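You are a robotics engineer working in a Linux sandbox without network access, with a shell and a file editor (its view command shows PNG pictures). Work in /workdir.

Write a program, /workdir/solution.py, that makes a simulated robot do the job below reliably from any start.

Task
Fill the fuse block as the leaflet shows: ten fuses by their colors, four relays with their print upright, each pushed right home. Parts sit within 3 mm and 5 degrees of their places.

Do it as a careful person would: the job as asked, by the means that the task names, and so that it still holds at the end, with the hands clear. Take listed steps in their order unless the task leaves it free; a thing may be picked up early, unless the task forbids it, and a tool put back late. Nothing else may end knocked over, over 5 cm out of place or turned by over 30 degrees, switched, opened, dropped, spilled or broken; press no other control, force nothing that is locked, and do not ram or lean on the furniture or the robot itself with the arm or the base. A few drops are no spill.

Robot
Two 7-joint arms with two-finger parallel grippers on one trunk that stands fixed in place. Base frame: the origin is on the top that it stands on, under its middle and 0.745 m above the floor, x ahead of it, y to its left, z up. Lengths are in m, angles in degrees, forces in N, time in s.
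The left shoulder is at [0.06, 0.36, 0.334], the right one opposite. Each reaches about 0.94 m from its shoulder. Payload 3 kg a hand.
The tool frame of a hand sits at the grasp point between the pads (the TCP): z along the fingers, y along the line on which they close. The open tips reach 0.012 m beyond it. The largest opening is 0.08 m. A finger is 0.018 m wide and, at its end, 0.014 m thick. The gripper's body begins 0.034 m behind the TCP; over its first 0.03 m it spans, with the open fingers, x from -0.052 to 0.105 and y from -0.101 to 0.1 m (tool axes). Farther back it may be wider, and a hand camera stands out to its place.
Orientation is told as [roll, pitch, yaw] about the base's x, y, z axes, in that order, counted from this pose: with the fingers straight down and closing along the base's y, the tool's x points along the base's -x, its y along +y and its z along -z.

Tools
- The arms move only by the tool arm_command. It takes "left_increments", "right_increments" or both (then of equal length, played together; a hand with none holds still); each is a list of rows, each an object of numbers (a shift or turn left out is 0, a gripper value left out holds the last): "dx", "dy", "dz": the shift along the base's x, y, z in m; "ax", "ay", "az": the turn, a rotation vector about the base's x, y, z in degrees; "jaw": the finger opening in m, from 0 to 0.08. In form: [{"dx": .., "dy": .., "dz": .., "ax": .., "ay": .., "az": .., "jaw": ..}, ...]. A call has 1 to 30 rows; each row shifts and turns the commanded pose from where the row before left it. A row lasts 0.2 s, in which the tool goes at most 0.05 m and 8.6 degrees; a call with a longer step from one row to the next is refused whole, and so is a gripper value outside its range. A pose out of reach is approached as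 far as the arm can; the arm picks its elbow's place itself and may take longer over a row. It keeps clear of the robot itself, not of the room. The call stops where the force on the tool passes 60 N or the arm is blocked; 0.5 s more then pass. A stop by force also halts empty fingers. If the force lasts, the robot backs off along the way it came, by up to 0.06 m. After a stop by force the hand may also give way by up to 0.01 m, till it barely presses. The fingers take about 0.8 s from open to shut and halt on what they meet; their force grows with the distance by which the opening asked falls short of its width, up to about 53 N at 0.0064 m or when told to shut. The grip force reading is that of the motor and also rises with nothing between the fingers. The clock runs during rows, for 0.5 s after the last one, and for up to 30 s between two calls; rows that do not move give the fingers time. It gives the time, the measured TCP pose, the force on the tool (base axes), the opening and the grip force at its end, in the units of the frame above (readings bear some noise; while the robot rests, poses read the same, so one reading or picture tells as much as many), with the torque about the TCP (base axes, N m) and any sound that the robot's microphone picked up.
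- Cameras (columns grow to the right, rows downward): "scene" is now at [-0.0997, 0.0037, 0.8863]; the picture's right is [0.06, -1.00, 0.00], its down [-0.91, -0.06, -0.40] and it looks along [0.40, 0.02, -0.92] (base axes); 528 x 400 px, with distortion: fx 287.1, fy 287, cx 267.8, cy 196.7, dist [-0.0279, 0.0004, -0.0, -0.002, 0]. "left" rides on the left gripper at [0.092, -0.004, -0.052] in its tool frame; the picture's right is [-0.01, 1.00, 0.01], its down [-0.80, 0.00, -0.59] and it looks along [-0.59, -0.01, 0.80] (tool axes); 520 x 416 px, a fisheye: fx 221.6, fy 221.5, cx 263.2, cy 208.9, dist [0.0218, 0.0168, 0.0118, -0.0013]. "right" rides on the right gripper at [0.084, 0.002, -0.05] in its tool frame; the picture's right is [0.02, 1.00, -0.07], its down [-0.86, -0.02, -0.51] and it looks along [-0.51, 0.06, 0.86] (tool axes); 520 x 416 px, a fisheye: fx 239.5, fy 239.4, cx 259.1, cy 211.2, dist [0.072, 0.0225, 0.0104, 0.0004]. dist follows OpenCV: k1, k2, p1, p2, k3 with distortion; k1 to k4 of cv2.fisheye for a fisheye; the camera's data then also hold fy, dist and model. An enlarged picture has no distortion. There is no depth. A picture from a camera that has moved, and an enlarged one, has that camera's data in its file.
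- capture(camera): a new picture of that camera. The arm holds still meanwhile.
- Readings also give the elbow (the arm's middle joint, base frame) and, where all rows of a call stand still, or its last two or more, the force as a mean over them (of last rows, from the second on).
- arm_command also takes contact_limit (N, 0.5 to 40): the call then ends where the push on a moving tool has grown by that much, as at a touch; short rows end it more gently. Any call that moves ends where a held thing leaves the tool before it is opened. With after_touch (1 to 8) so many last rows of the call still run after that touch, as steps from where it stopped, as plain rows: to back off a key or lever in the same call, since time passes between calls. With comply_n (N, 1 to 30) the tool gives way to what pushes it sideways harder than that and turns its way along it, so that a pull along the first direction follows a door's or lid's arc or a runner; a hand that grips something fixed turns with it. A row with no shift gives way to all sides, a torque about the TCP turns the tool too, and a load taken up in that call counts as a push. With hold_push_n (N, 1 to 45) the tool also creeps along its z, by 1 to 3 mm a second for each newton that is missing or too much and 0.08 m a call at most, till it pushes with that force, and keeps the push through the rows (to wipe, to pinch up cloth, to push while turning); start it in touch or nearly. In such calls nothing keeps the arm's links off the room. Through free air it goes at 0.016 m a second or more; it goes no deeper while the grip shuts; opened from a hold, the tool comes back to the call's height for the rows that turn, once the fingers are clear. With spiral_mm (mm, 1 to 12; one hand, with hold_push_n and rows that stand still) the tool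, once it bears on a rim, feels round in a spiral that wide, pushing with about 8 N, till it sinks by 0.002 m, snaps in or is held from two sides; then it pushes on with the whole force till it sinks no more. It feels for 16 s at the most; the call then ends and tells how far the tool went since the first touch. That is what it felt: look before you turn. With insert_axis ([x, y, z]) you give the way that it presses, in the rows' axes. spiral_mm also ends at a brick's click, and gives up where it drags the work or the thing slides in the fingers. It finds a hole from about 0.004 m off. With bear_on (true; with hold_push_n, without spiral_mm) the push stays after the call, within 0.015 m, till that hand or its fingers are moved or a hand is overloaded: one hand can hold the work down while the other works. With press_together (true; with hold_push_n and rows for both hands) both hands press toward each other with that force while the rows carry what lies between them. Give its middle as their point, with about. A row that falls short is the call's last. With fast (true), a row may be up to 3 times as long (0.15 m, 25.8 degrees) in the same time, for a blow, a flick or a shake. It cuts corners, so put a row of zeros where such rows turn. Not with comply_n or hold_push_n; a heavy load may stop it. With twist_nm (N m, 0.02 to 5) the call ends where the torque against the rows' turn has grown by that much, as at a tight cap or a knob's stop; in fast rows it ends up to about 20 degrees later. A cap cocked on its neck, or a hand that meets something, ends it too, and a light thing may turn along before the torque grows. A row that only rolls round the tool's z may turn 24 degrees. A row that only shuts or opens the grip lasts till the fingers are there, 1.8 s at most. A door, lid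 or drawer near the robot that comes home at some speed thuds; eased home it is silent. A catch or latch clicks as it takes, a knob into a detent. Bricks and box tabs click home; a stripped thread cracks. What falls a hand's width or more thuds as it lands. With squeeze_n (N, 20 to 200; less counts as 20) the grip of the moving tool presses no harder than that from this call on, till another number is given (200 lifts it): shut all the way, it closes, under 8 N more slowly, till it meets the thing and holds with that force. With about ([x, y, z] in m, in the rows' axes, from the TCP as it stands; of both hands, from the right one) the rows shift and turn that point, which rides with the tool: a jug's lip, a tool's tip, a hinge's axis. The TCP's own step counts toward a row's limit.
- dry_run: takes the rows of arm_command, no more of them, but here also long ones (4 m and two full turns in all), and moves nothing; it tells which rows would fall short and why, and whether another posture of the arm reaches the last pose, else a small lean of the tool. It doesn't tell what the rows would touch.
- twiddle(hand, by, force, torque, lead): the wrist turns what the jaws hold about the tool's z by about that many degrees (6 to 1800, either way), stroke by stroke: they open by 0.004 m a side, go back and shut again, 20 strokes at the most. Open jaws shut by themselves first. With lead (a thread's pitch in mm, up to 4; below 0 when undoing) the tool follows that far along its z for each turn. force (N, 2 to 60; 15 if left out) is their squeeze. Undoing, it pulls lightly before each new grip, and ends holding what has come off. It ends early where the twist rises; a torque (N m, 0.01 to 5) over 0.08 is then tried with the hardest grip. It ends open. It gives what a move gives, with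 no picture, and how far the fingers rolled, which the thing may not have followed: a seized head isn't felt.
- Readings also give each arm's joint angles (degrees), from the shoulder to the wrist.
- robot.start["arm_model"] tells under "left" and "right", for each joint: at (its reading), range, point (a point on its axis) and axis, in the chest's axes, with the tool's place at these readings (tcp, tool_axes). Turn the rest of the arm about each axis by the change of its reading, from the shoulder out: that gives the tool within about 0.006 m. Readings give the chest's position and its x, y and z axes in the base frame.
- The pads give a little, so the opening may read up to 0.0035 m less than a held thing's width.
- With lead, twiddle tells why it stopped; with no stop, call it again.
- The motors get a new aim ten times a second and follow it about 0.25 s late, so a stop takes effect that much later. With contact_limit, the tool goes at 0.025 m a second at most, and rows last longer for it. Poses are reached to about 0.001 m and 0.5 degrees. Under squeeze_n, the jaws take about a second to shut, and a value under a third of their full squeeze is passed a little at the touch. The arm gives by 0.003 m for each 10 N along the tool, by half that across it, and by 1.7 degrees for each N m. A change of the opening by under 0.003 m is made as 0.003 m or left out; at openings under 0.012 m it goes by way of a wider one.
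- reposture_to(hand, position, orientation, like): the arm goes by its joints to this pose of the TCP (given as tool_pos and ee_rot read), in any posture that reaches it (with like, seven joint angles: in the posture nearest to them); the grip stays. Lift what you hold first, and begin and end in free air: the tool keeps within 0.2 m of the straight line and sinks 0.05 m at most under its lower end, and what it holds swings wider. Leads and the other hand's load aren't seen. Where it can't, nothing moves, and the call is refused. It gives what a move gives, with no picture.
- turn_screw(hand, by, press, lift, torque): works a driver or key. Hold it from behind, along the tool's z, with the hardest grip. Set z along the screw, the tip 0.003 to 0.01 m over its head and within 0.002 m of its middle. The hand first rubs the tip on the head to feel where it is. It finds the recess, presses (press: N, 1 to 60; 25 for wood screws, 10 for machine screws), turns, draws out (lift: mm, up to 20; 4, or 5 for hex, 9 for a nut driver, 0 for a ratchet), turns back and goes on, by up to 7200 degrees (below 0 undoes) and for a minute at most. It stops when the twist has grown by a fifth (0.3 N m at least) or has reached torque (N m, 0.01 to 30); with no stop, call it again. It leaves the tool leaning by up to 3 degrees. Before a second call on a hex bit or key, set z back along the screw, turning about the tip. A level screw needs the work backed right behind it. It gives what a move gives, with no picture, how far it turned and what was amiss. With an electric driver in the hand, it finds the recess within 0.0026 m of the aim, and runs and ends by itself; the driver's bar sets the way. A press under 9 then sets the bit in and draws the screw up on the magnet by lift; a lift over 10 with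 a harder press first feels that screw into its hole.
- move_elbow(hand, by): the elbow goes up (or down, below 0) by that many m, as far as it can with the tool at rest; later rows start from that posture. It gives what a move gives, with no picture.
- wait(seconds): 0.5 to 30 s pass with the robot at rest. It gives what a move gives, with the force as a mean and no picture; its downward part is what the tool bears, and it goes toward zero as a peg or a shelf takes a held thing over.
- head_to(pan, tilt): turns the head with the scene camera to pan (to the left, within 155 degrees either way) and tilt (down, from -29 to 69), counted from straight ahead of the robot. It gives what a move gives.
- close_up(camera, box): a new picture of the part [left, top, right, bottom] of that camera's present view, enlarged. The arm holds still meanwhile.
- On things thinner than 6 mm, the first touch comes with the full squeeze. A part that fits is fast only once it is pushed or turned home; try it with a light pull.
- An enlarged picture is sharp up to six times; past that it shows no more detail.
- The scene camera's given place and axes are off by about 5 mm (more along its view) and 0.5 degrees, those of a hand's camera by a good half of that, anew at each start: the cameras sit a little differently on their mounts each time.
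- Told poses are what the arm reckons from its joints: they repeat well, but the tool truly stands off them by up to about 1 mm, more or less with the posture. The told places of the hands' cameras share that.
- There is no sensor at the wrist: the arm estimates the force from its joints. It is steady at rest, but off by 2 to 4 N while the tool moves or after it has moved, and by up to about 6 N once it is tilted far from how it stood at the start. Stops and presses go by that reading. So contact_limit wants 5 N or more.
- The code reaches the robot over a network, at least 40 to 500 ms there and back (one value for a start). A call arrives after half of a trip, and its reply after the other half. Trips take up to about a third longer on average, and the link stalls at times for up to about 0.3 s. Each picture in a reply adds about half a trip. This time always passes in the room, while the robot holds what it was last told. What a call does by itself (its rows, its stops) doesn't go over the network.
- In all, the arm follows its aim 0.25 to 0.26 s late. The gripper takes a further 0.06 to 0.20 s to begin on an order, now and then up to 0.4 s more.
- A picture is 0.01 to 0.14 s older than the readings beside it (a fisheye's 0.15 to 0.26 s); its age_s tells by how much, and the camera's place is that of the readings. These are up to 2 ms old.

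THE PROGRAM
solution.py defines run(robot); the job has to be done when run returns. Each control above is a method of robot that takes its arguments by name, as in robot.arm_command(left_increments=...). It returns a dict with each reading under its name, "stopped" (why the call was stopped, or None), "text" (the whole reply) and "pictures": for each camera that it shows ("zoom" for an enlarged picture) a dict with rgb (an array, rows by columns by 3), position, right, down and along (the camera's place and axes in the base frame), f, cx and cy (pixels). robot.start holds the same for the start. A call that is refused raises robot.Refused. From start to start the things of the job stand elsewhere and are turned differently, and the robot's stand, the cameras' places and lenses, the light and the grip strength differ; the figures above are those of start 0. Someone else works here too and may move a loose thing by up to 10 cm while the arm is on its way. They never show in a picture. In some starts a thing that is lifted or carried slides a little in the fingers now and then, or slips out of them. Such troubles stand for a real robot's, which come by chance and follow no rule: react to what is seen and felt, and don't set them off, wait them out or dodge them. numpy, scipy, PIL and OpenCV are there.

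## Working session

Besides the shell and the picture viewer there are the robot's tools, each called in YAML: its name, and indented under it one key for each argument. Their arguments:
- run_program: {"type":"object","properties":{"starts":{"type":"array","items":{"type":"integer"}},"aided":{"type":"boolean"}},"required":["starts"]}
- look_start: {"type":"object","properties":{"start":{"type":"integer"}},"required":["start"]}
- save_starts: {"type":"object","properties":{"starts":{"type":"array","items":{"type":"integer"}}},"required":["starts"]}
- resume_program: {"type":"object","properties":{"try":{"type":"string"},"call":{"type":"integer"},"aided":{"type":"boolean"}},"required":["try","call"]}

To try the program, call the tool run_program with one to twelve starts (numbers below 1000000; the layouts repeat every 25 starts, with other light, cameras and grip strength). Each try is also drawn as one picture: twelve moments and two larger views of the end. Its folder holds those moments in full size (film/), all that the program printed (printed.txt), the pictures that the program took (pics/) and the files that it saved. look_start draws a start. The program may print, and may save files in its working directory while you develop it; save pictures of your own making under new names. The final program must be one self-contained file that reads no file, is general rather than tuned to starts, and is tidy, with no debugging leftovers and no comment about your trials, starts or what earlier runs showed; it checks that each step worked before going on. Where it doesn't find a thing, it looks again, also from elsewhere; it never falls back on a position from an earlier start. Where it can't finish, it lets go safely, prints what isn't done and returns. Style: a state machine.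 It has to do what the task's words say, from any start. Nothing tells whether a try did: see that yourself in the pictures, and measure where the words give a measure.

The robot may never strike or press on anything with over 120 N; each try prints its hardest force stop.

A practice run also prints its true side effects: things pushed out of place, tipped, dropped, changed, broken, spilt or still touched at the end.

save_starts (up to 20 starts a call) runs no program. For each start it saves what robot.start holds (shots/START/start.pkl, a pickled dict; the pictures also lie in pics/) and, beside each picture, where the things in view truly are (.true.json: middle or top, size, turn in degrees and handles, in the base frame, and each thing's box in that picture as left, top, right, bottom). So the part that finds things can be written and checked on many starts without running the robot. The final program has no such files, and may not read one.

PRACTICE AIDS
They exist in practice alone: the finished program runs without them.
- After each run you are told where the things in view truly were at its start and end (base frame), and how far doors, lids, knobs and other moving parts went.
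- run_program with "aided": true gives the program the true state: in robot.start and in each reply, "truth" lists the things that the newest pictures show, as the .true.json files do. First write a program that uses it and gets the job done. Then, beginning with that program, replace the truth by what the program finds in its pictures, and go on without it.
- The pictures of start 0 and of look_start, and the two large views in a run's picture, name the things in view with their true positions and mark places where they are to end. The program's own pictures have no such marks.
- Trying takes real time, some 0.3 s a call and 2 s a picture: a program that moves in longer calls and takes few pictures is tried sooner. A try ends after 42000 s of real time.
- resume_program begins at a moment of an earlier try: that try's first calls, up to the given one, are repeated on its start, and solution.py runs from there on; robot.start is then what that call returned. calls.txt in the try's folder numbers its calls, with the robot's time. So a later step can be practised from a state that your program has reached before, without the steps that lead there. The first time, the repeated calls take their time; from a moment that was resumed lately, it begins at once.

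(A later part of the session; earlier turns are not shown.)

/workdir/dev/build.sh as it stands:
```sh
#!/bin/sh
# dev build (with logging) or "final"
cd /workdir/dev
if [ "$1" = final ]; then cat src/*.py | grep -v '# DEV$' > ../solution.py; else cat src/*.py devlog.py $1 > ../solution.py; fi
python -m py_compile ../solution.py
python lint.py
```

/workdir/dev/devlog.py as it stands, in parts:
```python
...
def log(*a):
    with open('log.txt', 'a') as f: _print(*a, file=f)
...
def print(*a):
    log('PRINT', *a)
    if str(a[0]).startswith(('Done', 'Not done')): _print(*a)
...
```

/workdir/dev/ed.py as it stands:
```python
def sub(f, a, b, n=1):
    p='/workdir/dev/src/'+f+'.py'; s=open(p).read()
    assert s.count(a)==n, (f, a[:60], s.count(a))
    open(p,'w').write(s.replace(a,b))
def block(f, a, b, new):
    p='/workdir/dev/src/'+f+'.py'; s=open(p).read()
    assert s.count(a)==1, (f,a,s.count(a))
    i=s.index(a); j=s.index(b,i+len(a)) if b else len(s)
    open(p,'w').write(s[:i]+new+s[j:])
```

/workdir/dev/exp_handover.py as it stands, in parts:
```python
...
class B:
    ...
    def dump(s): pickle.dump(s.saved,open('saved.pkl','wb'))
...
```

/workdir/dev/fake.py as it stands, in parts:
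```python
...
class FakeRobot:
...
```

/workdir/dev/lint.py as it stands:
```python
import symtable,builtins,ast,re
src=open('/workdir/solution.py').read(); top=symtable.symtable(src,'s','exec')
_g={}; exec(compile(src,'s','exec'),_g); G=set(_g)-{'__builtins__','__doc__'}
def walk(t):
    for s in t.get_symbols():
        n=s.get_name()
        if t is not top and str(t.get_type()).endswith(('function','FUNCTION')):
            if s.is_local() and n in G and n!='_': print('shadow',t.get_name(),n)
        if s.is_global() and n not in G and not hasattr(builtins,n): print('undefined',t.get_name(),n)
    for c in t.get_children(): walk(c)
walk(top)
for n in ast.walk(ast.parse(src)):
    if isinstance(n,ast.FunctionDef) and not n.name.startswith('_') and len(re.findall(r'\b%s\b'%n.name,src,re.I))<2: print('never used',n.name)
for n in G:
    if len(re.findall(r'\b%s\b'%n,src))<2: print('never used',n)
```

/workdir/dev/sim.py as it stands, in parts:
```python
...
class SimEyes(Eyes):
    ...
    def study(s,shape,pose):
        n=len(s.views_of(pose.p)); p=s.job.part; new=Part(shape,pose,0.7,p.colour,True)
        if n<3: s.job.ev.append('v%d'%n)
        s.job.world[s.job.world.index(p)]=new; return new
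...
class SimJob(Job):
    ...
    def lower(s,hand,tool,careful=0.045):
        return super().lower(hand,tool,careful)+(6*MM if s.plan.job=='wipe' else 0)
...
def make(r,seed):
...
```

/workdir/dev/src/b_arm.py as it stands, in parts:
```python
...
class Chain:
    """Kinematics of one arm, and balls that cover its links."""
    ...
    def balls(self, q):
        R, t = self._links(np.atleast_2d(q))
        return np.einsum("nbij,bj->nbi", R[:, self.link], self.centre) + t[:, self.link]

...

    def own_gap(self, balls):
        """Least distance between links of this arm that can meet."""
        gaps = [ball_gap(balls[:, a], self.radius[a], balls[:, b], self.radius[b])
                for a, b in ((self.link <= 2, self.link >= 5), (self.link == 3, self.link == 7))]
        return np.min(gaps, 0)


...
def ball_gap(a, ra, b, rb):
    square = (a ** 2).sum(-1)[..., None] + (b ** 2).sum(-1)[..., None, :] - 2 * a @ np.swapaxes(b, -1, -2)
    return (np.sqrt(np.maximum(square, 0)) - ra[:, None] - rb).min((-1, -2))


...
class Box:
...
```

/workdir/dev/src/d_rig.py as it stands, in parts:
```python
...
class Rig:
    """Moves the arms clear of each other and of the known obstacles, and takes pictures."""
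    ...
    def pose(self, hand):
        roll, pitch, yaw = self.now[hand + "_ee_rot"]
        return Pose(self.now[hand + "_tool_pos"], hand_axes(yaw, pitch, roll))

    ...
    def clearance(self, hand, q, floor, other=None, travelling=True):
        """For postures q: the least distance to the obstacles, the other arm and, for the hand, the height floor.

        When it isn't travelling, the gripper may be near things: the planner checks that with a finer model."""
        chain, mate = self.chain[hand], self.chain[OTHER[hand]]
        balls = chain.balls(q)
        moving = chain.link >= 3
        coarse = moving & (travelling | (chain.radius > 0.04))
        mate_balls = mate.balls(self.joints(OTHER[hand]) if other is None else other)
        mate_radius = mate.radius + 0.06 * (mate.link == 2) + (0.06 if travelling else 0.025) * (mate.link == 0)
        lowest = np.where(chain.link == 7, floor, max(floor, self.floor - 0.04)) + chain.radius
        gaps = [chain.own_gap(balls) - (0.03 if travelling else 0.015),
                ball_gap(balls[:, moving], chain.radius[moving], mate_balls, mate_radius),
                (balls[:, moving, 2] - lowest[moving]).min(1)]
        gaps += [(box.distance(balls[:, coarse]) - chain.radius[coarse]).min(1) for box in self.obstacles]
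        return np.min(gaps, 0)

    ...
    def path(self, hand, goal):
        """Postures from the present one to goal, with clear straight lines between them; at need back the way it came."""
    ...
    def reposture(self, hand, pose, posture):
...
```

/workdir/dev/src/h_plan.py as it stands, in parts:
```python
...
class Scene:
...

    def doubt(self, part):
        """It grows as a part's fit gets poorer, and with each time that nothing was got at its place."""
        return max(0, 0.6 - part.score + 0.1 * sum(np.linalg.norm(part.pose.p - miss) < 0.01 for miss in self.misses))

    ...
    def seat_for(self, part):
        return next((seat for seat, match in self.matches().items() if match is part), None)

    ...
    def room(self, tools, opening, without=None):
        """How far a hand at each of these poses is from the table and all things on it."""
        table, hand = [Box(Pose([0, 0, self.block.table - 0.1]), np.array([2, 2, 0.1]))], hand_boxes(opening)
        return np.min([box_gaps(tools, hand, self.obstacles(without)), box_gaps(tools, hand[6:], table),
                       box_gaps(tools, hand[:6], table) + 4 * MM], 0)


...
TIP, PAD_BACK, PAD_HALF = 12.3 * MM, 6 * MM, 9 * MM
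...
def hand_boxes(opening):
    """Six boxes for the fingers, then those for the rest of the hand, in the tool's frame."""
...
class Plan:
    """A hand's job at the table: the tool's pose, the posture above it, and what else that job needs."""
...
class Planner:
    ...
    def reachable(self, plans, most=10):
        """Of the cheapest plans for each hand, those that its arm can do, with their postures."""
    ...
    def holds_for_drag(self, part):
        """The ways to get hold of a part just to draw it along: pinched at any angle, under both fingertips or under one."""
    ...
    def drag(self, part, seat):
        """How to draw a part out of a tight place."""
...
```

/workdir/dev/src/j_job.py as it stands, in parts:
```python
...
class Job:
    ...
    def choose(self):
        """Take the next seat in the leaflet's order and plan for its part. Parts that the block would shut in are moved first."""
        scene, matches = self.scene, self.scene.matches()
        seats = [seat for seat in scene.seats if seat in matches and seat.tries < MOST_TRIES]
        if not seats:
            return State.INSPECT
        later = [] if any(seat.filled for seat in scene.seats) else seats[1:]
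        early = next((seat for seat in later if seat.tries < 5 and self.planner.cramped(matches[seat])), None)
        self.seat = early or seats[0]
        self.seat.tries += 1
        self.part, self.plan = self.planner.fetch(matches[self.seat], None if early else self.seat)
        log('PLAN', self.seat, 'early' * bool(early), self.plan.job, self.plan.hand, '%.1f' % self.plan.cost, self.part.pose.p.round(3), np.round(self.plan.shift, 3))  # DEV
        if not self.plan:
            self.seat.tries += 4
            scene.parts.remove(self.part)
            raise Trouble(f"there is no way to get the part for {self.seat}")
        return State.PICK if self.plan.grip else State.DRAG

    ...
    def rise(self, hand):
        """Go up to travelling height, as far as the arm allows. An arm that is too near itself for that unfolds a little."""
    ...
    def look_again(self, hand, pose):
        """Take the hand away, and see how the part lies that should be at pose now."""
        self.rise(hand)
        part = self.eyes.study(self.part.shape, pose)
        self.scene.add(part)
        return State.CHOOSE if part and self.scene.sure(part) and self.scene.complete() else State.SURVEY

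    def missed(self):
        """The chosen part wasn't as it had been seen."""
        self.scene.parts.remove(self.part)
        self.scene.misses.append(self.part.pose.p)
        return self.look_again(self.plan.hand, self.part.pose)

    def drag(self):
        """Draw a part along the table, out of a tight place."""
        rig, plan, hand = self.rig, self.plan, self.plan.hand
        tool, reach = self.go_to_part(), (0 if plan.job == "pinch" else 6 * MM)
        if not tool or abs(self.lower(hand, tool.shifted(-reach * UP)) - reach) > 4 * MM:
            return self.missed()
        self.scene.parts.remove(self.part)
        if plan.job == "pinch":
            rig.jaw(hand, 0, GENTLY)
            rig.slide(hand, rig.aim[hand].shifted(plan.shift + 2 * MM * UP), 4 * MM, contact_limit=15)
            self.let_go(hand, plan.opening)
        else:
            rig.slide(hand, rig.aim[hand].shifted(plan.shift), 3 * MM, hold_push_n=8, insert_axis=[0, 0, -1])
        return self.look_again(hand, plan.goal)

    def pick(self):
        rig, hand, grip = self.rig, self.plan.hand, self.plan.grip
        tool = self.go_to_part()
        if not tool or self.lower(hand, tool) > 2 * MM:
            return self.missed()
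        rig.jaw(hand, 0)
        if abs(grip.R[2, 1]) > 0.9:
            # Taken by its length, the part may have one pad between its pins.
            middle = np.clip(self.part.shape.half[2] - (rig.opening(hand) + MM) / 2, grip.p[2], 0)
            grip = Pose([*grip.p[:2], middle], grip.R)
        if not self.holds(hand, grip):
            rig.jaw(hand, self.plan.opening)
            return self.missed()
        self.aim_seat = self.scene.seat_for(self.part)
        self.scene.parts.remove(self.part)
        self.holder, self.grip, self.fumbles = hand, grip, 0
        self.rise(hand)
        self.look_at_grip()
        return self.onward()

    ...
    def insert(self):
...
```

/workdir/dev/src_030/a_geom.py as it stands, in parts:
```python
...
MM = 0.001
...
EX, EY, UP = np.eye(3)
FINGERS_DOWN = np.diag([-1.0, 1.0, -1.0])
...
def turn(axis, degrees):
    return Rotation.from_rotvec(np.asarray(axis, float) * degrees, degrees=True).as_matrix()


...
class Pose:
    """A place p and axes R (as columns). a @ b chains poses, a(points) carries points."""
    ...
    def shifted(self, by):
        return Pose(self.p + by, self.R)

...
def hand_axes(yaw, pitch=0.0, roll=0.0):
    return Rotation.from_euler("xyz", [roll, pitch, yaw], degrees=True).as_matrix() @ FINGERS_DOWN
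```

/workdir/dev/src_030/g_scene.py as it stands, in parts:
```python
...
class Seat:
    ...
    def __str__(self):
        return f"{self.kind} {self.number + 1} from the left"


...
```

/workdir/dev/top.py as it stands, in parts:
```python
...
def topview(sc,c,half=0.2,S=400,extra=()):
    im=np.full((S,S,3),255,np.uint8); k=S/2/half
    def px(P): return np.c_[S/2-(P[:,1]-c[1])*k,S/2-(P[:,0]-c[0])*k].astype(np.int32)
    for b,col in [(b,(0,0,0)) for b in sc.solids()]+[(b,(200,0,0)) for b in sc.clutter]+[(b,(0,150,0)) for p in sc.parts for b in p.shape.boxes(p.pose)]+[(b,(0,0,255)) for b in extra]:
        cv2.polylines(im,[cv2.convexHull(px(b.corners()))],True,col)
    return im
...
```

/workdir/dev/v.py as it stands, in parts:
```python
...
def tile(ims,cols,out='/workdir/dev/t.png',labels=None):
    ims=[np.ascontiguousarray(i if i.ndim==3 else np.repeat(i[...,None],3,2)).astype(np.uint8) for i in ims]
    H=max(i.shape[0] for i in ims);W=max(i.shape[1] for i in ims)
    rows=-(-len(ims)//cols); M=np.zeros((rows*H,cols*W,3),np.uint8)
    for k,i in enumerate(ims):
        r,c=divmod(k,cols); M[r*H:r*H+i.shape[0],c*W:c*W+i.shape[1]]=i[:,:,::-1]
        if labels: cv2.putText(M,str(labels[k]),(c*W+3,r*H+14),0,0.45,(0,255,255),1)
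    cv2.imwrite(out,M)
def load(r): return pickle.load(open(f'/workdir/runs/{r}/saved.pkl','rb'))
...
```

```bash
cd /workdir/runs/032_start120; n=$(grep -n "^PLAN" log.txt | sed -n 2p | cut -d: -f1); awk -v n=$n 'NR>=n' log.txt | grep -E "^(PLAN|TROUBLE|CONFIRM|== SURVEY|STUDY relay)|arm_c . \[[0-9.]+, [-0-9.]+, 0.0[0-3]" | sed -E 's/\[[-0-9, ]+\] +$//; s/from the left//' | cut -c1-150 | head -64
```

```text
PLAN fuse 3  early wipe left 4.4 [ 0.42  -0.09  -0.003] [0.023 0.01  0.   ]
CONFIRM 0.68 0.67 [0.2 0.  0. ]
   #192 328.5 arm_c l [0.4261, -0.091, 0.0157] [0.0, -4.1, -1.3] 0.0 [0.2, -0.9, -0.2] [52, 36, -1, 119, -6, 20, 56]  stopped in row 12 (left hand): T
   #193 331.0 arm_c l [0.4498, -0.081, 0.0115] [-0.1, -4.1, -1.3] 0.0 [-1.8, -2.5, 7.1] 
PLAN fuse 3  early move left 4.0 [ 0.442 -0.082 -0.005] [0. 0. 0.]
CONFIRM 0.70 0.53 [-0.9  0.4  0. ]
   #212 369.4 arm_c l [0.4411, -0.0814, 0.0074] [0.0, -0.1, -57.2] 0.034 [1.8, -0.5, 1.6] [43, 38, 5, 117, -8, 24, -2]  stopped in row 12 (left hand):
PLAN fuse 3  early move right 4.2 [ 0.442 -0.082 -0.006] [0. 0. 0.]
CONFIRM 0.70 0.61 [-0.5  0.5  0. ]
   #229 401.6 arm_c r [0.4418, -0.0811, 0.0073] [-0.3, 0.1, -57.2] 0.034 [0.9, -0.1, 0.7] [42, 28, -4, 139, 9, 12, 85]  stopped in row 12 (right hand)
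PLAN fuse 3  early move right 4.3 [ 0.442 -0.082 -0.006] [0. 0. 0.]
CONFIRM 0.68 0.63 [-0.4  0.1  0. ]
   #243 422.2 arm_c r [0.4418, -0.0815, 0.0087] [-0.1, 11.8, 122.9] 0.034 [0.2, -0.3, 0.8] [47, 28, -10, 137, -24, 16, -60]  stopped in row 12 (right 
== SURVEY fuse 3 
STUDY relay [ 0.3803 -0.4594  0.0034] [-0.27 -0.96  0.  ] score 0.66 hue -138 sat 0.54 True 3
== SURVEY fuse 3 
STUDY relay [ 0.3806 -0.4621  0.0263] [0. 0. 1.] score 0.34 hue -1 sat 0.07 False 3
== SURVEY fuse 3 
== SURVEY fuse 3 
STUDY relay [ 0.3991 -0.3711  0.0041] [-0.99  0.14 -0.08] score 0.55 hue 62 sat 0.02 True 3
PLAN fuse 3  early move left 4.7 [ 0.442 -0.082 -0.006] [0. 0. 0.]
CONFIRM 0.67 0.43 [0.3 1.2 0. ]
   #524 901.0 arm_c l [0.4414, -0.0793, 0.008] [0.0, 12.0, 123.0] 0.034 [0.7, -0.7, 1.2] [39, 38, 6, 124, -14, 6, -177]  stopped in row 12 (left hand)
== SURVEY fuse 3 
STUDY relay [ 0.3802 -0.4595  0.0027] [-0.28 -0.96  0.  ] score 0.67 hue -138 sat 0.54 True 3
== SURVEY fuse 3 
STUDY relay [ 0.3801 -0.4594  0.003 ] [-0.28 -0.96 -0.  ] score 0.71 hue -139 sat 0.54 True 3
== SURVEY fuse 3 
STUDY relay [ 0.2087 -0.4214  0.004 ] [0.26 0.96 0.  ] score 0.56 hue 71 sat 0.01 True 3
STUDY relay [ 0.38   -0.4595  0.0038] [-0.28 -0.96 -0.  ] score 0.69 hue -138 sat 0.55 True 3
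== SURVEY fuse 3 
STUDY relay [ 0.3984 -0.372   0.0284] [-0.99  0.11 -0.  ] score 0.24 hue 37 sat 0.43 False 3
STUDY relay [ 0.3338 -0.4602  0.003 ] [-0.49  0.03 -0.87] score 0.32 hue -152 sat 0.03 False 3
PLAN fuse 10  early wipe left 3.7 [ 0.406 -0.053 -0.006] [0.04 0.03 0.  ]
CONFIRM 0.69 0.65 [-0.5  0.2  0. ]
   #765 1342.1 arm_c l [0.4055, -0.05, 0.0112] [0.1, 1.8, -81.4] 0.0 [2.2, -2.1, 0.9] [42, 33, 6, 126, -12, 22, -22]  stopped in row 12 (left hand): T
   #766 1346.2 arm_c l [0.4446, -0.0216, 0.0111] [0.1, 1.5, -81.6] 0.0 [-0.9, -3.6, 7.8] 
PLAN relay 1   pinch right 7.9 [ 0.209 -0.421  0.004] [ 0.026 -0.097  0.   ]
CONFIRM 0.55 0.50 [0.5 0.1 0. ]
   #785 1396.9 arm_c r [0.2124, -0.4276, 0.0192] [-0.4, 45.0, -9.8] 0.0511 [1.9, -1.8, 0.1] 
   #786 1398.8 arm_c r [0.2121, -0.4276, 0.0189] [-0.4, 45.0, -10.2] 0.0354 [1.6, -1.6, 0.1] 
   #787 1404.7 arm_c r [0.2378, -0.5237, 0.0214] [-0.3, 45.0, -10.2] 0.0354 [1.2, -0.9, -2.2] 
   #788 1406.0 arm_c r [0.2381, -0.5237, 0.0216] [-0.4, 45.0, -10.2] 0.0506 [1.1, -0.9, -1.8] 
STUDY relay [ 0.2318 -0.5197  0.0042] [ 0.17  0.99 -0.  ] score 0.54 hue -171 sat 0.01 True 3
PLAN relay 1   fit right 2.4 [ 0.232 -0.52   0.004] [0. 0. 0.]
CONFIRM 0.60 0.49 [ 0.2 -0.7  0. ]
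   #805 1433.2 arm_c r [0.2291, -0.5348, 0.0118] [0.0, -26.9, 80.0] 0.04 [0.5, 1.1, 1.2] 
   #806 1434.7 arm_c r [0.2293, -0.5349, 0.0118] [0.0, -26.9, 80.0] 0.0267 [0.5, 1.0, 1.1] 
PLAN relay 2   move right 4.5 [ 0.38  -0.459  0.003] [0. 0. 0.]
CONFIRM 0.70 0.62 [ 0.6 -0.   0. ]
   #867 1536.8 arm_c r [0.382, -0.4547, 0.0095] [-0.1, 12.0, -16.2] 0.0485 [1.0, 0.5, 1.5] 
   #868 1538.3 arm_c r [0.382, -0.4547, 0.0096] [-0.1, 12.0, -16.2] 0.0359 [1.4, 0.5, 0.7] 
   #875 1550.8 arm_c r [0.1767, -0.0873, 0.0097] [0.4, 11.8, 30.0] 0.0359 [0.4, 0.0, 0.5] 
   #876 1552.1 arm_c r [0.1767, -0.0874, 0.0097] [0.4, 11.8, 30.0] 0.0467 [0.6, 0.0, 0.7] 
STUDY relay [ 0.1786 -0.0927  0.0038] [ 0.51 -0.86 -0.  ] score 0.71 hue -138 sat 0.57 True 3
PLAN relay 2   fit left 0.8 [ 0.179 -0.093  0.004] [0. 0. 0.]
CONFIRM 0.70 0.66 [-0.3 -0.1  0. ]
   #894 1584.5 arm_c l [0.1736, -0.0841, 0.0087] [0.0, 0.3, -59.9] 0.04 [1.8, -1.3, -0.8] 
   #895 1586.0 arm_c l [0.1737, -0.0838, 0.0079] [0.0, 0.3, -59.9] 0.0274 [2.1, -0.8, -1.1] 
PLAN relay 3   fit right 0.6 [0.2   0.067 0.004] [0. 0. 0.]
CONFIRM 0.51 0.45 [0.6 0.  0. ]
   #957 1696.1 arm_c r [0.1911, 0.0666, 0.0084] [-0.1, -0.1, 0.7] 0.0396 [-0.6, 1.3, 0.1] 
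   #958 1697.6 arm_c r [0.191, 0.0665, 0.0081] [-0.1, -0.1, 0.7] 0.0 [-0.7, 1.2, 0.2] 
   #959 1699.1 arm_c r [0.191, 0.0665, 0.0081] [-0.1, -0.1, 0.7] 0.04 [-0.7, 1.4, 0.2] 
```

```bash
cd /workdir/dev; cat trace.py | head -20; python trace.py 032_start120 relay | head -30; cat v.py | head -30
```

```text
"""trace.py run kind [from to]: print changes of true places of parts of that kind"""
import pickle,glob,sys,numpy as np
r,kind=sys.argv[1:3]; a,b=(map(int,sys.argv[3:5]) if len(sys.argv)>3 else (0,99999)); known=[]
for f in sorted(glob.glob(f'/workdir/runs/{r}/p[0-9]*.pkl')):
    n=int(f[-8:-4]); d=pickle.load(open(f,'rb'))
    for t in d['truth'] or []:
        if kind in t['name']:
            c=np.array(t['centre'])
            if not any(np.linalg.norm(c-k)<0.0015 and abs(t['tilt']-tl)<3 for k,tl in known):
                known.append((c,t['tilt']))
                if a<=n<=b: print(n,t['name'],t['centre'],'yaw',t['yaw'],'tilt',t['tilt'])
7 cube relay [0.216, -0.25, 0.004] yaw -149.0 tilt 90
7 cube relay [0.207, -0.426, 0.004] yaw -106.0 tilt 90
7 cube relay [0.404, -0.371, 0.004] yaw -9.0 tilt 90
7 cube relay [0.382, -0.453, 0.004] yaw 74.0 tilt 90
7 relay holder [0.304, -0.424, -0.001] yaw -95.0 tilt 0
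170 cube relay [0.279, -0.205, 0.106] yaw -49.0 tilt 90
182 cube relay [0.195, 0.067, 0.004] yaw -180.0 tilt 90
794 cube relay [0.231, -0.524, 0.004] yaw -100.0 tilt 90
809 cube relay [0.242, -0.536, 0.119] yaw -14.0 tilt 90
814 cube relay [0.35, 0.032, 0.161] yaw -90.0 tilt 58
828 cube relay [0.357, -0.121, 0.078] yaw -1.0 tilt 1
865 cube relay [0.358, -0.12, 0.037] yaw -1.0 tilt 0
870 cube relay [0.381, -0.454, 0.12] yaw 108.0 tilt 90
881 cube relay [0.176, -0.087, 0.004] yaw 120.0 tilt 90
897 cube relay [0.175, -0.088, 0.12] yaw 163.0 tilt 90
903 cube relay [0.351, 0.062, 0.156] yaw 90.0 tilt 45
916 cube relay [0.355, -0.176, 0.08] yaw -2.0 tilt 2
955 cube relay [0.356, -0.175, 0.037] yaw -2.0 tilt 0
965 cube relay [0.206, 0.166, 0.004] yaw 172.0 tilt 90
1228 cube relay [0.217, 0.148, 0.107] yaw 54.0 tilt 90
1235 cube relay [0.351, 0.064, 0.156] yaw 90.0 tilt 51
1248 cube relay [0.354, -0.231, 0.08] yaw -1.0 tilt 2
1287 cube relay [0.355, -0.23, 0.037] yaw -2.0 tilt 0
1292 cube relay [0.404, -0.372, 0.119] yaw 98.0 tilt 90
1306 cube relay [0.205, 0.065, 0.004] yaw -30.0 tilt 90
1322 cube relay [0.205, 0.065, 0.119] yaw 76.0 tilt 90
1326 cube relay [0.35, 0.035, 0.156] yaw -90.0 tilt 45
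1340 cube relay [0.353, -0.286, 0.079] yaw -2.0 tilt 2
1378 cube relay [0.354, -0.285, 0.037] yaw -2.0 tilt 0
import pickle,cv2,numpy as np
def tile(ims,cols,out='/workdir/dev/t.png',labels=None):
    ims=[np.ascontiguousarray(i if i.ndim==3 else np.repeat(i[...,None],3,2)).astype(np.uint8) for i in ims]
    H=max(i.shape[0] for i in ims);W=max(i.shape[1] for i in ims)
    rows=-(-len(ims)//cols); M=np.zeros((rows*H,cols*W,3),np.uint8)
    for k,i in enumerate(ims):
        r,c=divmod(k,cols); M[r*H:r*H+i.shape[0],c*W:c*W+i.shape[1]]=i[:,:,::-1]
        if labels: cv2.putText(M,str(labels[k]),(c*W+3,r*H+14),0,0.45,(0,255,255),1)
    cv2.imwrite(out,M)
def load(r): return pickle.load(open(f'/workdir/runs/{r}/saved.pkl','rb'))
import glob
def recs(r): return [pickle.load(open(f,'rb')) for f in sorted(glob.glob(f'/workdir/runs/{r}/p[0-9]*.pkl'))]
```

```bash
cd /workdir/dev; cat > pv.py <<'EOF'
"""pv.py run n n n ...: tile the logged pictures at or after these call numbers"""
from v import *
import sys
r=sys.argv[1]; fs=sorted(glob.glob(f'/workdir/runs/{r}/p[0-9]*.pkl')); ims=[]; lab=[]
for n in sys.argv[2:]:
    f=next(f for f in fs if int(f[-8:-4])>=int(n)); im=pickle.load(open(f,'rb'))['pic']['rgb']; ims.append(cv2.resize(im,None,fx=400/im.shape[1],fy=400/im.shape[1],interpolation=cv2.INTER_AREA)); lab.append(f[-8:-4])
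tile(ims,min(len(ims),3),labels=lab)
EOF
grep -E "#(21[3-9]|22[0-7]) close" ../runs/032_start120/log.txt | cut -c1-30; python pv.py 032_start120 214 220 226
```

```text
   #218 close_up right [198, 1
   #220 close_up right [210, 1
   #222 close_up right [197, 1
   #227 close_up right [192, 1
```

View /workdir/dev/t.png

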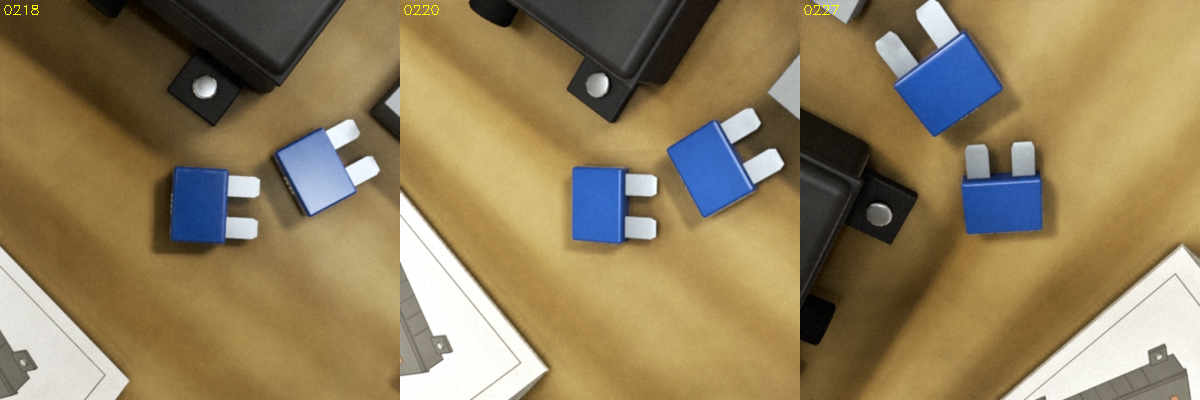

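```bash
cd /workdir/dev; grep -n -A12 "^class Block" src/e_block.py | cut -c1-170; grep -n "BLOCK_" src/e_block.py | head -4 | cut -c1-200; cat > t38.py <<'EOF'
from fake import *
import re
rig=Rig(FakeRobot('031_start104')); c=rig.chain['left']
A=[];B=[];C=[]
for f in glob.glob('/workdir/runs/0[123]*/log.txt'):
    for l in open(f):
        m=re.search(r'#(\d+) [\d.]+ (\w+) ([lr]) (\[.*?\]) (\[.*?\]) \S+ (\[.*?\]) (\[.*?\])(.*)',l)
        if m:
            q=np.array(eval(m[7]),float); q+=0.5*np.sign(q)
            if m[2]=='repos': A.append(q)
            elif "robot's body" in m[8]: C.append(q)
        m=re.search(r"REFUSED reposture.*position': (\[.*?\]).*like': (\[.*?\])",l)
        if m and f.split('/')[3][:3]>='019': B.append(tuple(eval(m[2]))+tuple(eval(m[1])))
A=np.array(A);B=np.array(sorted(set(B)));C=np.unique(np.array(C).round(),axis=0); print(len(A),len(B),len(C))
pairs=[(0,4),(0,5),(0,6),(0,7),(2,5),(2,6),(2,7),(3,6),(3,7),(5,7)]
def G(q):
    b=c.balls(q); o=[]
    for x,y in pairs:
        a,d=c.link==x,c.link==y
        if (x,y)==(5,7): d=d&(c.radius<0.04)
        o.append(ball_gap(b[:,a],c.radius[a],b[:,d],c.radius[d]))
    return np.array(o).T
GA,GB,GC=G(A),G(B[:,:7]),G(C); print(pairs)
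for p in (0,0.1,1,5): print(p,(np.percentile(GA,p,axis=0)*1000).astype(int))
for q,g in zip(C,GC): print('blk',q.astype(int),(g*1000).astype(int))
k=(B[:,3]>150); S=[]
for q,g in zip(B[k],GB[k]):
    if all(abs(q[1:7]-s[1:7]).max()>12 for s in S): S.append(q); print(q[:7].astype(int),q[7:].round(2),(g*1000).astype(int))
pickle.dump((A,B,C),open('post.pkl','wb'))
EOF
python t38.py
```

```text
20:class Block:
21-    pose: Pose
22-    scale: float = 1.0
23-
24-    @property
25-    def table(self):
26-        return self.pose.p[2] - BLOCK_HEIGHT * self.scale
27-
28-    @property
29-    def boxes(self):
30-        """The body, the four lugs and the three cable stubs."""
31-        pieces = [(BLOCK_MIDDLE, BLOCK_HALF + [2 * MM, 2 * MM, 0])]
32-        pieces += [(BLOCK_MIDDLE + [x, y, -0.016], [0.012, 0.011, 0.004]) for x, y in grid((-0.098, 0.098), (-0.076, 0.076))]
6:BLOCK_HEIGHT = 0.0403
7:BLOCK_MIDDLE, BLOCK_HALF = np.array([0, 0.026, -0.02]), np.array([0.121, 0.066, 0.02])
26:        return self.pose.p[2] - BLOCK_HEIGHT * self.scale
31:        pieces = [(BLOCK_MIDDLE, BLOCK_HALF + [2 * MM, 2 * MM, 0])]
15768 56 9
[(0, 4), (0, 5), (0, 6), (0, 7), (2, 5), (2, 6), (2, 7), (3, 6), (3, 7), (5, 7)]
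0 [210  56 101  42 -29  42  21 125  76   2]
0.1 [215  70 118  56 -15  52  40 130 100  22]
1 [234  86 127  85  43  84  80 134 143  22]
5 [248 142 152 121  99 127 127 152 179  22]
blk [-102    4   86  174  -28    8  -86] [262 133  84 116  66  29 109 118 188  46]
blk [-92   4  78 174 -22   8 -88] [262 126  83 114  66  30 112 118 191  44]
blk [ -90  -12  114  164 -136  -14   76] [260 190 144  67 107  90  47 163 102  32]
blk [ -80  -10  104  164 -140  -16   80] [261 192 147  66 103  85  34 163  97  34]
blk [ -80    4   58  172  -28   10 -172] [262 144  95 166  86  52 128 127 199  43]
blk [-74   4  58 174 -22   6 -92] [262 125  82 116  80  41 118 118 189  41]
blk [-68  38 118 174 -52  54  10] [254 167 105  86  78  38  80 118 175  42]
blk [-66  40  82 170 -36   2 -52] [247 152 108 172  84  51 121 136 196  70]
blk [ 34  64  54  86 -40  36 -36] [221 320 503 577 286 467 540 370 428  69]
[-132   48   99  169  -70   52 -145] [ 0.34 -0.43  0.12] [243 171 128 166  87  56 125 140 210  25]
[-126   55   97  169  -76   57  -54] [ 0.34 -0.39  0.12] [237 165 124 119  84  52  87 138 182  69]
[-99  14  77 152 149 -28 -83] [ 0.28 -0.49  0.12] [260 189 220 104 100 150  80 217 143  49]
[-93  83  71 165 -87  37 -27] [0.35 0.15 0.16] [203 140 124 154  99  76 110 155 196  69]
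[-88  12  80 153 147 -27 -68] [ 0.3  -0.45  0.12] [260 181 214  93  93 143  68 212 139  61]
[-79  62  75 167 -67  20 -35] [0.31 0.11 0.15] [226 154 119 156  93  67 118 148 198  70]
[-67  39  91 169 -51  21 -98] [0.25 0.09 0.14] [249 169 118 163  84  52 127 138 205  35]
[-66  39  86 169 -43  11 -75] [0.27 0.08 0.14] [248 164 112 153  83  50 123 137 200  56]
[ -65   43   89  169  -53   26 -111] [0.24 0.09 0.13] [245 168 120 177  86  55 129 141 208  27]
[ -65   48   97  167  -71   50 -171] [0.24 0.12 0.12] [243 174 134 168  90  62 129 146 212  43]
[-65  41  78 168 -48   3 -42] [0.3  0.08 0.15] [245 165 113 171  88  58 120 142 194  69]
[-60  34 103 168 -61  38 -78] [ 0.21 -0.09  0.12] [254 180 132 148  90  61 110 144 205  53]
[-55  14  78 152 149 -28 -39] [ 0.31 -0.3   0.12] [260 188 220  93  99 149  62 217 143  69]
[-49  67  95 163 -65  89  20] [ 0.19 -0.16  0.13] [225 176 162 110 104  86  83 166 163  34]
[ -49   -3   51  155   89   -2 -104] [ 0.47 -0.45  0.17] [263 128 204 219  61 146 169 201 201  32]
[-26 -17  39 150  93  18 -39] [ 0.54 -0.29  0.28] [263 168 248 264  94 185 215 225 239  69]
[-20  -3   7 160 -67   3 -33] [ 0.47 -0.39  0.15] [263 209 177 201 159 168 193 181 214  70]
[-18  20  86 154 138 -30  44] [ 0.21 -0.14  0.12] [259 168 211 138  79 138  85 208 142  23]
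[ -9  -1  31 159   0  -6 -80] [ 0.5  -0.19  0.19] [263 191 181 258 143 145 220 185 245  51]
[  6   0  20 159   1  -8  19] [ 0.49 -0.15  0.18] [262 187 179 263 152 157 229 184 241  34]
[ 10 -70  91 163  58  71 -83] [0.15 0.12 0.13] [221 103 154 134  17  84 117 164 202  49]
[ 11 -56  80 160  51  70 -73] [0.12 0.08 0.15] [236 134 182 151  44 103 120 179 215  58]
[ 14   3  41 158  -8 -20 -38] [0.31 0.07 0.21] [261 203 184 256 139 142 198 190 230  69]
[ 31   1  31 158  74  -2 -72] [ 0.32 -0.05  0.13] [262 110 182 207  74 149 193 188 206  58]
[ 37  -4   3 160 -84   2 -69] [0.29 0.05 0.14] [263 207 174 200 157 165 168 178 190  60]
[ 38  -3 -56 157 -92 -14  -3] [ 0.46 -0.34  0.18] [263 217 194 189 132 133 144 194 180  55]
[  49   14  -78  152 -149  -28   35] [ 0.3  -0.45  0.12] [260 229 220  95 140 149  63 216 142  25]
[ 49 -15 -44 160  66  -5  -7] [ 0.49 -0.39  0.21] [263 113 181 223  42 123 147 177 201  58]
[  51    4    8  153 -153  -25   65] [0.12 0.11 0.13] [261 226 213  87 181 205  94 213 136  26]
[104 -93  14 164 -28  57  16] [0.01 0.14 0.56] [218 194 207 187 140 134 130 160 179  37]
[ 112   -5    0  161  142  -22 -110] [0.06 0.11 0.14] [263 136 173  66 105 163  98 176 107  28]
[ 124   17  -79  151 -144  -29  -16] [ 0.21 -0.14  0.12] [259 229 221 144 141 150  92 218 147  64]
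```

```bash
cd /workdir/dev; cat > /tmp/e5.py <<'EOF'
import sys; sys.path.insert(0,'/workdir/dev')
from ed import *
block('b_arm','    def own_gap(self, balls):','        return np.min(gaps, 0)','''    def own_gap(self, balls):
        """Least distance between links of this arm that can meet. The robot keeps its wrist farther from its shoulder."""
        link = self.link
        gaps = [ball_gap(balls[:, a], self.radius[a], balls[:, b], self.radius[b]) - more
                for a, b, more in ((link == 0, link >= 5, 0), (link == 2, link == 6, 0.04), (link <= 3, link == 7, 0))]
''')
sub('e_block','[0.012, 0.011, 0.004]','[0.013, 0.012, 0.004]')
block('j_job','    def missed(self):','    def drag(self):','''    def missed(self):
        """The chosen part wasn't where it had been seen."""
        self.scene.misses.append(self.part.pose.p)
        return self.look_again(self.plan.hand, self.part.pose)

    def bumped(self):
        """The fingers came down on something. The other hand, or the hand turned round, would fare no better."""
        self.planner.failed += [replace(self.plan, hand=hand, tool=self.plan.tool @ Pose(R=turn(UP, half)))
                                for hand in HANDS for half in (0, 180)]
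        return self.look_again(self.plan.hand, self.part.pose)

''')
sub('j_job','''        self.rise(hand)
        part = self.eyes.study(self.part.shape, pose)
''','''        self.scene.remove(self.part)
        self.rise(hand)
        part = self.eyes.study(self.part.shape, pose)
''')
sub('j_job','''        if not tool or abs(self.lower(hand, tool.shifted(-reach * UP)) - reach) > 4 * MM:
            return self.missed()
        self.scene.parts.remove(self.part)
''','''        if not tool:
            return self.missed()
        if abs(self.lower(hand, tool.shifted(-reach * UP)) - reach) > 4 * MM:
            return self.bumped()
        self.scene.remove(self.part)
''')
sub('j_job','''        if not tool or self.lower(hand, tool) > 2 * MM:
            return self.missed()
''','''        if not tool:
            return self.missed()
        if self.lower(hand, tool) > 2 * MM:
            return self.bumped()
''')
sub('j_job','''        self.scene.parts.remove(self.part)
        self.holder, self.grip, self.fumbles''','''        self.scene.remove(self.part)
        self.holder, self.grip, self.fumbles''')
sub('j_job','''            scene.parts.remove(self.part)
''','''            scene.remove(self.part)
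''')
sub('h_plan','''    def doubt(self, part):
''','''    def remove(self, part):
        self.parts = [other for other in self.parts if other is not part]

    def doubt(self, part):
''')
EOF
python /tmp/e5.py; ./build.sh | grep -v "undefined top"; grep "^SEAT " ../runs/032_start114/log.txt | cut -c6-70 | sed 's/from the left//' | paste - - ; grep "^SEAT " ../runs/032_start116/log.txt | cut -c6-70 | sed 's/from the left//' | paste - - - ; (timeout 3000 python sim.py 0 -s 2 > /tmp/s0.txt 2>&1 &) ; (timeout 3000 python sim.py 1 -s 2 > /tmp/s1.txt 2>&1 &); sleep 560
```

```text
relay 1  0.49 [ 0.8  0.2 -1.3]	relay 2  0.62 [ 0.7  0.1 -0.9]
fuse 2  0.53 [ 0.7  0.2 -0.9]	fuse 5  0.48 [0.7 0.1 0.8]
fuse 4  0.47 [ 0.1 -0.1 -0.3]	fuse 1  0.55 [0.6 0.4 0.6]
fuse 3  0.52 [ 0.2  0.1 -0.3]	relay 3  0.47 [ 0.7  0.5 -1.4]
relay 4  0.41 [ 1.   0.1 -1. ]	fuse 9  0.48 [ 1.3  0.2 -0.8]
fuse 7  0.49 [ 0.3  0.4 -1.4]	fuse 8  0.51 [ 0.6  0.2 -1. ]
fuse 6  0.47 [ 0.8  0.5 -1.4]	fuse 10  0.49 [ 0.6 -0.5  0.5]
relay 1  0.64 [0.2 0.3 0. ]	relay 2  0.77 [0.2 0.3 0.6]	fuse 2  0.65 [0.5 0.3 1.1]
fuse 5  0.60 [0.5 0.2 1.2]	fuse 4  0.62 [0.5 0.2 0.9]	fuse 1  0.61 [0.1 0.1 2.8]
fuse 3  0.65 [0.4 0.2 1.9]	relay 3  0.71 [ 0.3 -0.2 -0.3]	relay 4  0.65 [ 0.4 -0.3 -0.2]
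fuse 9  0.65 [-0.1 -0.8  0.3]	fuse 7  0.70 [-0.4 -0.4 -0. ]	fuse 8  0.66 [ 0.3 -0.5  0.3]
fuse 6  0.63 [ 0.1 -0.3  0.1]	fuse 10  0.71 [ 0.5 -0.5 -0.5]	relay 1  0.70 [0.1 0.5 0.5]
relay 2  0.78 [0.3 0.4 0.9]	fuse 2  0.72 [0.6 0.3 1.6]	fuse 5  0.62 [0.8 0.3 1.5]
fuse 4  0.63 [0.7 0.3 1. ]	fuse 1  0.67 [ 0.2 -0.2  0.3]	fuse 3  0.67 [0.6 0.1 1.9]
relay 3  0.70 [ 0.3 -0.5  0.2]	relay 4  0.70 [ 0.1 -0.6  0.6]	fuse 9  0.67 [ 0.  -0.8  0.9]
fuse 7  0.71 [-0.2 -0.7  0.4]	fuse 8  0.68 [ 0.4 -0.6  0.8]	fuse 6  0.69 [ 0.4 -0.9  0.1]
fuse 10  0.72 [ 0.5 -0.6  0.5]		
```

```bash
while pgrep -f "sim.py [01]" >/dev/null; do sleep 5; done; cat /tmp/s0.txt /tmp/s1.txt | sed -E 's/ carry.* z0\.[0-9]+//; s/S+//g; s/L?h?\. //g' | paste - - -
```

```text
0 12/12 cpu117 sim1121 PWWW	2 13/14 cpu85 sim1165 T(CHOOE:there is no way to get the part for fuse 10 from the left)PT(CHOOE:there is no way to get the part for fuse 10 from the left)T(CHOOE:there is no way to get the part for fuse 10 from the left)T(CHOOE:there is no way to get the part for fuse 10 from the left)	5 14/14 cpu19 sim1010 
7 14/14 cpu19 sim1044 	9 14/14 cpu91 sim1144 PP	11 14/14 cpu131 sim1146 PWPP
12 14/14 cpu118 sim1108 PPP	14 14/14 cpu88 sim1069 PW	16 14/14 cpu89 sim1176 PPP
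18 14/14 cpu27 sim1015 	20 14/14 cpu86 sim1251 WWP	22 14/14 cpu88 sim1563 WLP
1 14/14 cpu105 sim1139 PP	3 14/14 cpu60 sim1228 LLP	6 14/14 cpu88 sim1278 LWdrydrydryT(PICK:the left arm would fall short)W
8 14/14 cpu21 sim951 	10 14/14 cpu131 sim1250 PPP	29 14/14 cpu80 sim1216 P
13 14/14 cpu23 sim1079 	15 14/14 cpu47 sim1190 P	17 14/14 cpu28 sim1117 
19 14/14 cpu87 sim1107 LPP	21 14/14 cpu24 sim1058 	
```

```bash
cd /workdir/dev; (python sim.py 012_start2 -s 1 -v | grep -E "PLAN|TROUBLE" | head -6 | cut -c1-130 > /tmp/a.txt &); python sim.py 012_start2 -s 2 -v | grep -E "PLAN|TROUBLE" | head -5 | cut -c1-130; sleep 15; cat /tmp/a.txt; grep -E "^PLAN" ../runs/023_start102/log.txt | head -4 | cut -c1-130; cat top.py | head -30
```

```text
PLAN fuse 10 from the left early fit None inf [ 0.181 -0.421 -0.005] [0. 0. 0.]
TROUBLE CHOOSE there is no way to get the part for fuse 10 from the left
PLAN relay 1 from the left  move right 5.7 [ 0.21  -0.619  0.005] [0. 0. 0.]
PLAN relay 1 from the left  fit left 0.5 [ 0.38  -0.126  0.005] [0. 0. 0.]
PLAN relay 2 from the left  fit right 0.6 [ 0.367 -0.788  0.021] [0. 0. 0.]
PLAN fuse 9 from the left early fit None inf [ 0.181 -0.421 -0.005] [0. 0. 0.]
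TROUBLE CHOOSE there is no way to get the part for fuse 9 from the left
PLAN relay 1 from the left  move right 6.6 [ 0.199 -0.57   0.005] [0. 0. 0.]
PLAN relay 1 from the left  fit left 0.5 [ 0.38  -0.126  0.005] [0. 0. 0.]
PLAN relay 2 from the left  move right 3.9 [ 0.13  -0.676  0.005] [0. 0. 0.]
PLAN relay 2 from the left  fit left 0.5 [ 0.38  -0.126  0.005] [0. 0. 0.]
PLAN fuse 7 from the left early wipe right 18.5 [ 0.181 -0.421 -0.005] [-0.013 -0.099  0.   ]
PLAN relay 1 from the left  move right 3.6 [ 0.129 -0.676  0.004] [0. 0. 0.]
PLAN relay 1 from the left  fit left 0.5 [ 0.37  -0.126  0.005] [0. 0. 0.]
PLAN relay 2 from the left  fit right 0.4 [ 0.367 -0.787  0.021] [0. 0. 0.]
from fake import *
def topview(sc,c,half=0.2,S=400,extra=()):
    im=np.full((S,S,3),255,np.uint8); k=S/2/half
    def px(P): return np.c_[S/2-(P[:,1]-c[1])*k,S/2-(P[:,0]-c[0])*k].astype(np.int32)
    for b,col in [(b,(0,0,0)) for b in sc.solids()]+[(b,(200,0,0)) for b in sc.clutter]+[(b,(0,150,0)) for p in sc.parts for b in p.shape.boxes(p.pose)]+[(b,(0,0,255)) for b in extra]:
        cv2.polylines(im,[cv2.convexHull(px(b.corners()))],True,col)
    return im
if __name__=='__main__':
  ims=[]
  for r,xy in (('012_start2',(0.18,-0.42)),('012_start11',(0.17,-0.30)),('012_start6',(0.32,0.09))):
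    w,rig,sc,pl=setup(r); part=min(sc.parts,key=lambda p:np.linalg.norm(p.pose.p[:2]-xy))
    a=pl.drag(part,sc.seat_for(part)); print(a.cost,a.hand,a.shift,a.opening,a.posture, a and Rotation.from_matrix(a.tool.R@FINGERS_DOWN).as_euler('xyz',degrees=True))
    ims.append(topview(sc,xy,extra=[Box(a.tool@b.pose,b.half) for b in hand_boxes(a.opening)] if a else []))
  tile(ims,3)
```

```bash
cd /workdir/dev; grep -A16 -m1 "^PLAN" ../runs/023_start102/log.txt | grep -E "repos r|arm_c" | cut -c1-150; grep -E "^PLAN" ../runs/023_start102/log.txt | grep -E "wipe|pinch|\[ 0.1[5-9]" | cut -c1-130; cat > t39.py <<'EOF'
from sim import *
job,k=make('012_start2',2); sc,pl,rig=job.scene,job.planner,job.rig
part=min(sc.parts,key=lambda p:np.linalg.norm(p.pose.p[:2]-[0.18,-0.42]))
def show(tag):
    t=time.time(); print(tag,[(round(o,3),len(ps),[ (p.hand[0],round(p.cost,1)) for p in sorted(ps,key=lambda p:p.cost)[:2]]) for o,ps in pl.holds_for_drag(part)],end=' ')
    a=pl.drag(part,sc.seat_for(part)); print('%.1f'%a.cost,a.job,a.hand,a.shift,a.opening,a.posture.astype(int) if a else '', a and Rotation.from_matrix(a.tool.R@FINGERS_DOWN).as_euler('xyz',degrees=True).astype(int),'%ds'%(time.time()-t),flush=True)
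if __name__=='__main__':
    show('now'); og=Chain.own_gap
    Chain.own_gap=lambda s,b: og(s,b)+0.015; show('own+15'); Chain.own_gap=og
    so=Chain.solve; Chain.solve=lambda s,p,R,q,straight=False: so(s,p,R,q); show('eased')
EOF
python t39.py 2>&1 | cut -c1-330
```

```text
   #161 300.5 repos r [0.2964, -0.7955, 0.1663] [-2.9, 48.5, -71.2] 0.08 [0.2, 0.5, 0.1] [-43, 36, -23, 95, 12, 100, -2] dq 0 
   #162 304.3 repos r [0.1031, -0.7208, 0.2427] [13.6, 10.5, -46.0] 0.08 [0.4, 1.1, -0.7] [29, 33, -116, 145, 31, 74, -64] dq 0 
   #163 306.6 repos r [0.2446, -0.5436, 0.1328] [-13.5, 40.6, -24.6] 0.08 [0.6, 0.1, 0.9] [66, 70, -84, 153, 44, 81, -54] dq 4 
   #164 308.4 arm_c r [0.1685, -0.4676, 0.1326] [-13.4, 40.4, -24.6] 0.08 [-0.5, 1.8, -0.7] [92, 70, -88, 171, 48, 85, -49]  
   #166 310.8 arm_c r [0.169, -0.4674, 0.0621] [-13.3, 40.6, -24.6] 0.08 [-0.9, 1.6, 1.1] [81, 66, -70, 167, 61, 75, -49]  
   #167 314.3 arm_c r [0.1686, -0.4677, 0.0236] [-12.8, 40.7, -24.1] 0.08 [-0.8, 1.0, 1.3] [75, 67, -60, 164, 67, 72, -50]  stopped in row 12 (right h
   #168 321.2 arm_c r [0.157, -0.5667, 0.0229] [-11.9, 40.9, -23.6] 0.08 [-1.1, 5.3, 7.7] [53, 75, -60, 157, 65, 66, -65]  
   #169 323.8 arm_c r [0.1572, -0.5666, 0.131] [-12.8, 40.7, -24.2] 0.08 [-0.1, 2.1, -0.3] [65, 75, -82, 163, 49, 75, -66]  
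   #170 325.1 arm_c r [0.1707, -0.5961, 0.1313] [-12.8, 40.8, -24.2] 0.08 [-0.4, 2.5, -0.1] [57, 76, -82, 158, 48, 74, -68]  
   #171 328.1 repos r [0.035, -0.5943, 0.2212] [-1.3, 62.5, -82.5] 0.08 [1.1, 1.4, -0.1] [4, 18, -92, 144, 1, 98, -18] dq 0 
   #172 331.4 repos r [0.1882, -0.5637, 0.1195] [0.2, 35.0, -61.1] 0.08 [-0.7, 2.0, 0.1] [-42, -5, -16, 160, 0, 59, 2] dq 5 
   #174 334.3 repos r [0.2447, -0.5091, 0.1615] [-27.5, 24.6, -76.2] 0.08 [-1.1, 0.6, -1.0] [-33, -12, -1, 160, -6, 68, 39] dq 4 
PLAN fuse 7 from the left early wipe right 18.5 [ 0.181 -0.421 -0.005] [-0.013 -0.099  0.   ]
PLAN relay 4 from the left  move right 5.4 [ 0.198 -0.57   0.005] [0. 0. 0.]
PLAN fuse 5 from the left  pinch left 7.9 [ 0.19  -0.289 -0.004] [0.05 0.   0.  ]
PLAN fuse 5 from the left  fit left 1.1 [ 0.18  -0.126 -0.004] [0. 0. 0.]
PLAN fuse 7 from the left  move right 6.5 [ 0.169 -0.518 -0.004] [0. 0. 0.]
now [(np.float64(0.048), 0, []), (0.0, 0, []), (0.08, 0, [])] inf fit None (0.0, 0.0, 0.0) 0.0  Plan(cost=inf, hand=None, tool=None, posture=None, opening=0.0, grip=None, goal=None, shift=(0.0, 0.0, 0.0), job='fit') 6s
own+15 [(np.float64(0.048), 0, []), (0.0, 0, []), (0.08, 0, [])] 26.7 wipe right [-0.0065 -0.0241  0.    ] 0.08 [  2   3 -42 151  -6  69  -7] [  0  44 -27] 8s
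eased [(np.float64(0.048), 0, []), (0.0, 0, []), (0.08, 0, [])] inf fit None (0.0, 0.0, 0.0) 0.0  Plan(cost=inf, hand=None, tool=None, posture=None, opening=0.0, grip=None, goal=None, shift=(0.0, 0.0, 0.0), job='fit') 6s
```

```bash
cd /workdir/dev; cat > t40.py <<'EOF'
from t39 import *
from top import topview
shape,pose=part.shape,part.pose; rise=abs(pose.R[2]).round()@shape.half; top=pose.p+UP*rise
rnd=np.random.default_rng(1); U=rnd.uniform((0,-50,-35),(360,70,35),(40000,3)); ex=[]
for name,op in (('both',0.0),('one',0.08),('one50',0.05)):
    T=[]
    for yaw,pitch,roll in U:
        R=hand_axes(yaw,pitch,roll-np.clip(roll,-5,5)); low=np.clip(10*R[2,:2],-1,1)
        T.append(Pose(top+R@[low[0]*PAD_HALF,low[1]*0.012 if not op else np.sign(roll)*(op/2+0.007)+low[1]*5*MM,-TIP],R))
    ok=np.flatnonzero(sc.room(T,op,part)>0.5*MM); print(name,len(ok))
    ps=[Plan(0.0,h,T[i],opening=op,goal=i) for h in HANDS for i in ok[:400]]
    good=sorted(pl.reachable(ps,400),key=lambda p:p.cost); print(' reach',len(good))
    if len(ok): print(' all',np.percentile(U[ok],[0,10,50,90,100],axis=0).astype(int).T.tolist())
    for p in good[:4]: print('  ',p.hand,'%.1f'%p.cost,U[p.goal].astype(int),p.posture.astype(int))
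    if good: ex.append(topview(sc,pose.p,extra=[Box(good[0].tool@b.pose,b.half) for b in hand_boxes(op)]))
tile(ex or [topview(sc,pose.p)],3)
EOF
python t40.py
```

```text
both 2
 reach 1
 all [[310, 310, 312, 313, 313], [45, 46, 47, 48, 48], [21, 22, 24, 26, 26]]
   right 2.7 [310  48  26] [-90   2  46 153  26  71  -2]
one 101
 reach 2
 all [[0, 3, 173, 356, 359], [-18, -16, 26, 40, 44], [-25, -17, -5, 11, 26]]
   right 1.7 [333  44   0] [ -6   3 -33 151  -8  69  -7]
   right 2.9 [334  43  -8] [ 13   2 -51 152 -10  68  -5]
one50 5
 reach 0
 all [[300, 300, 303, 306, 307], [43, 44, 46, 47, 48], [26, 27, 29, 32, 33]]
```

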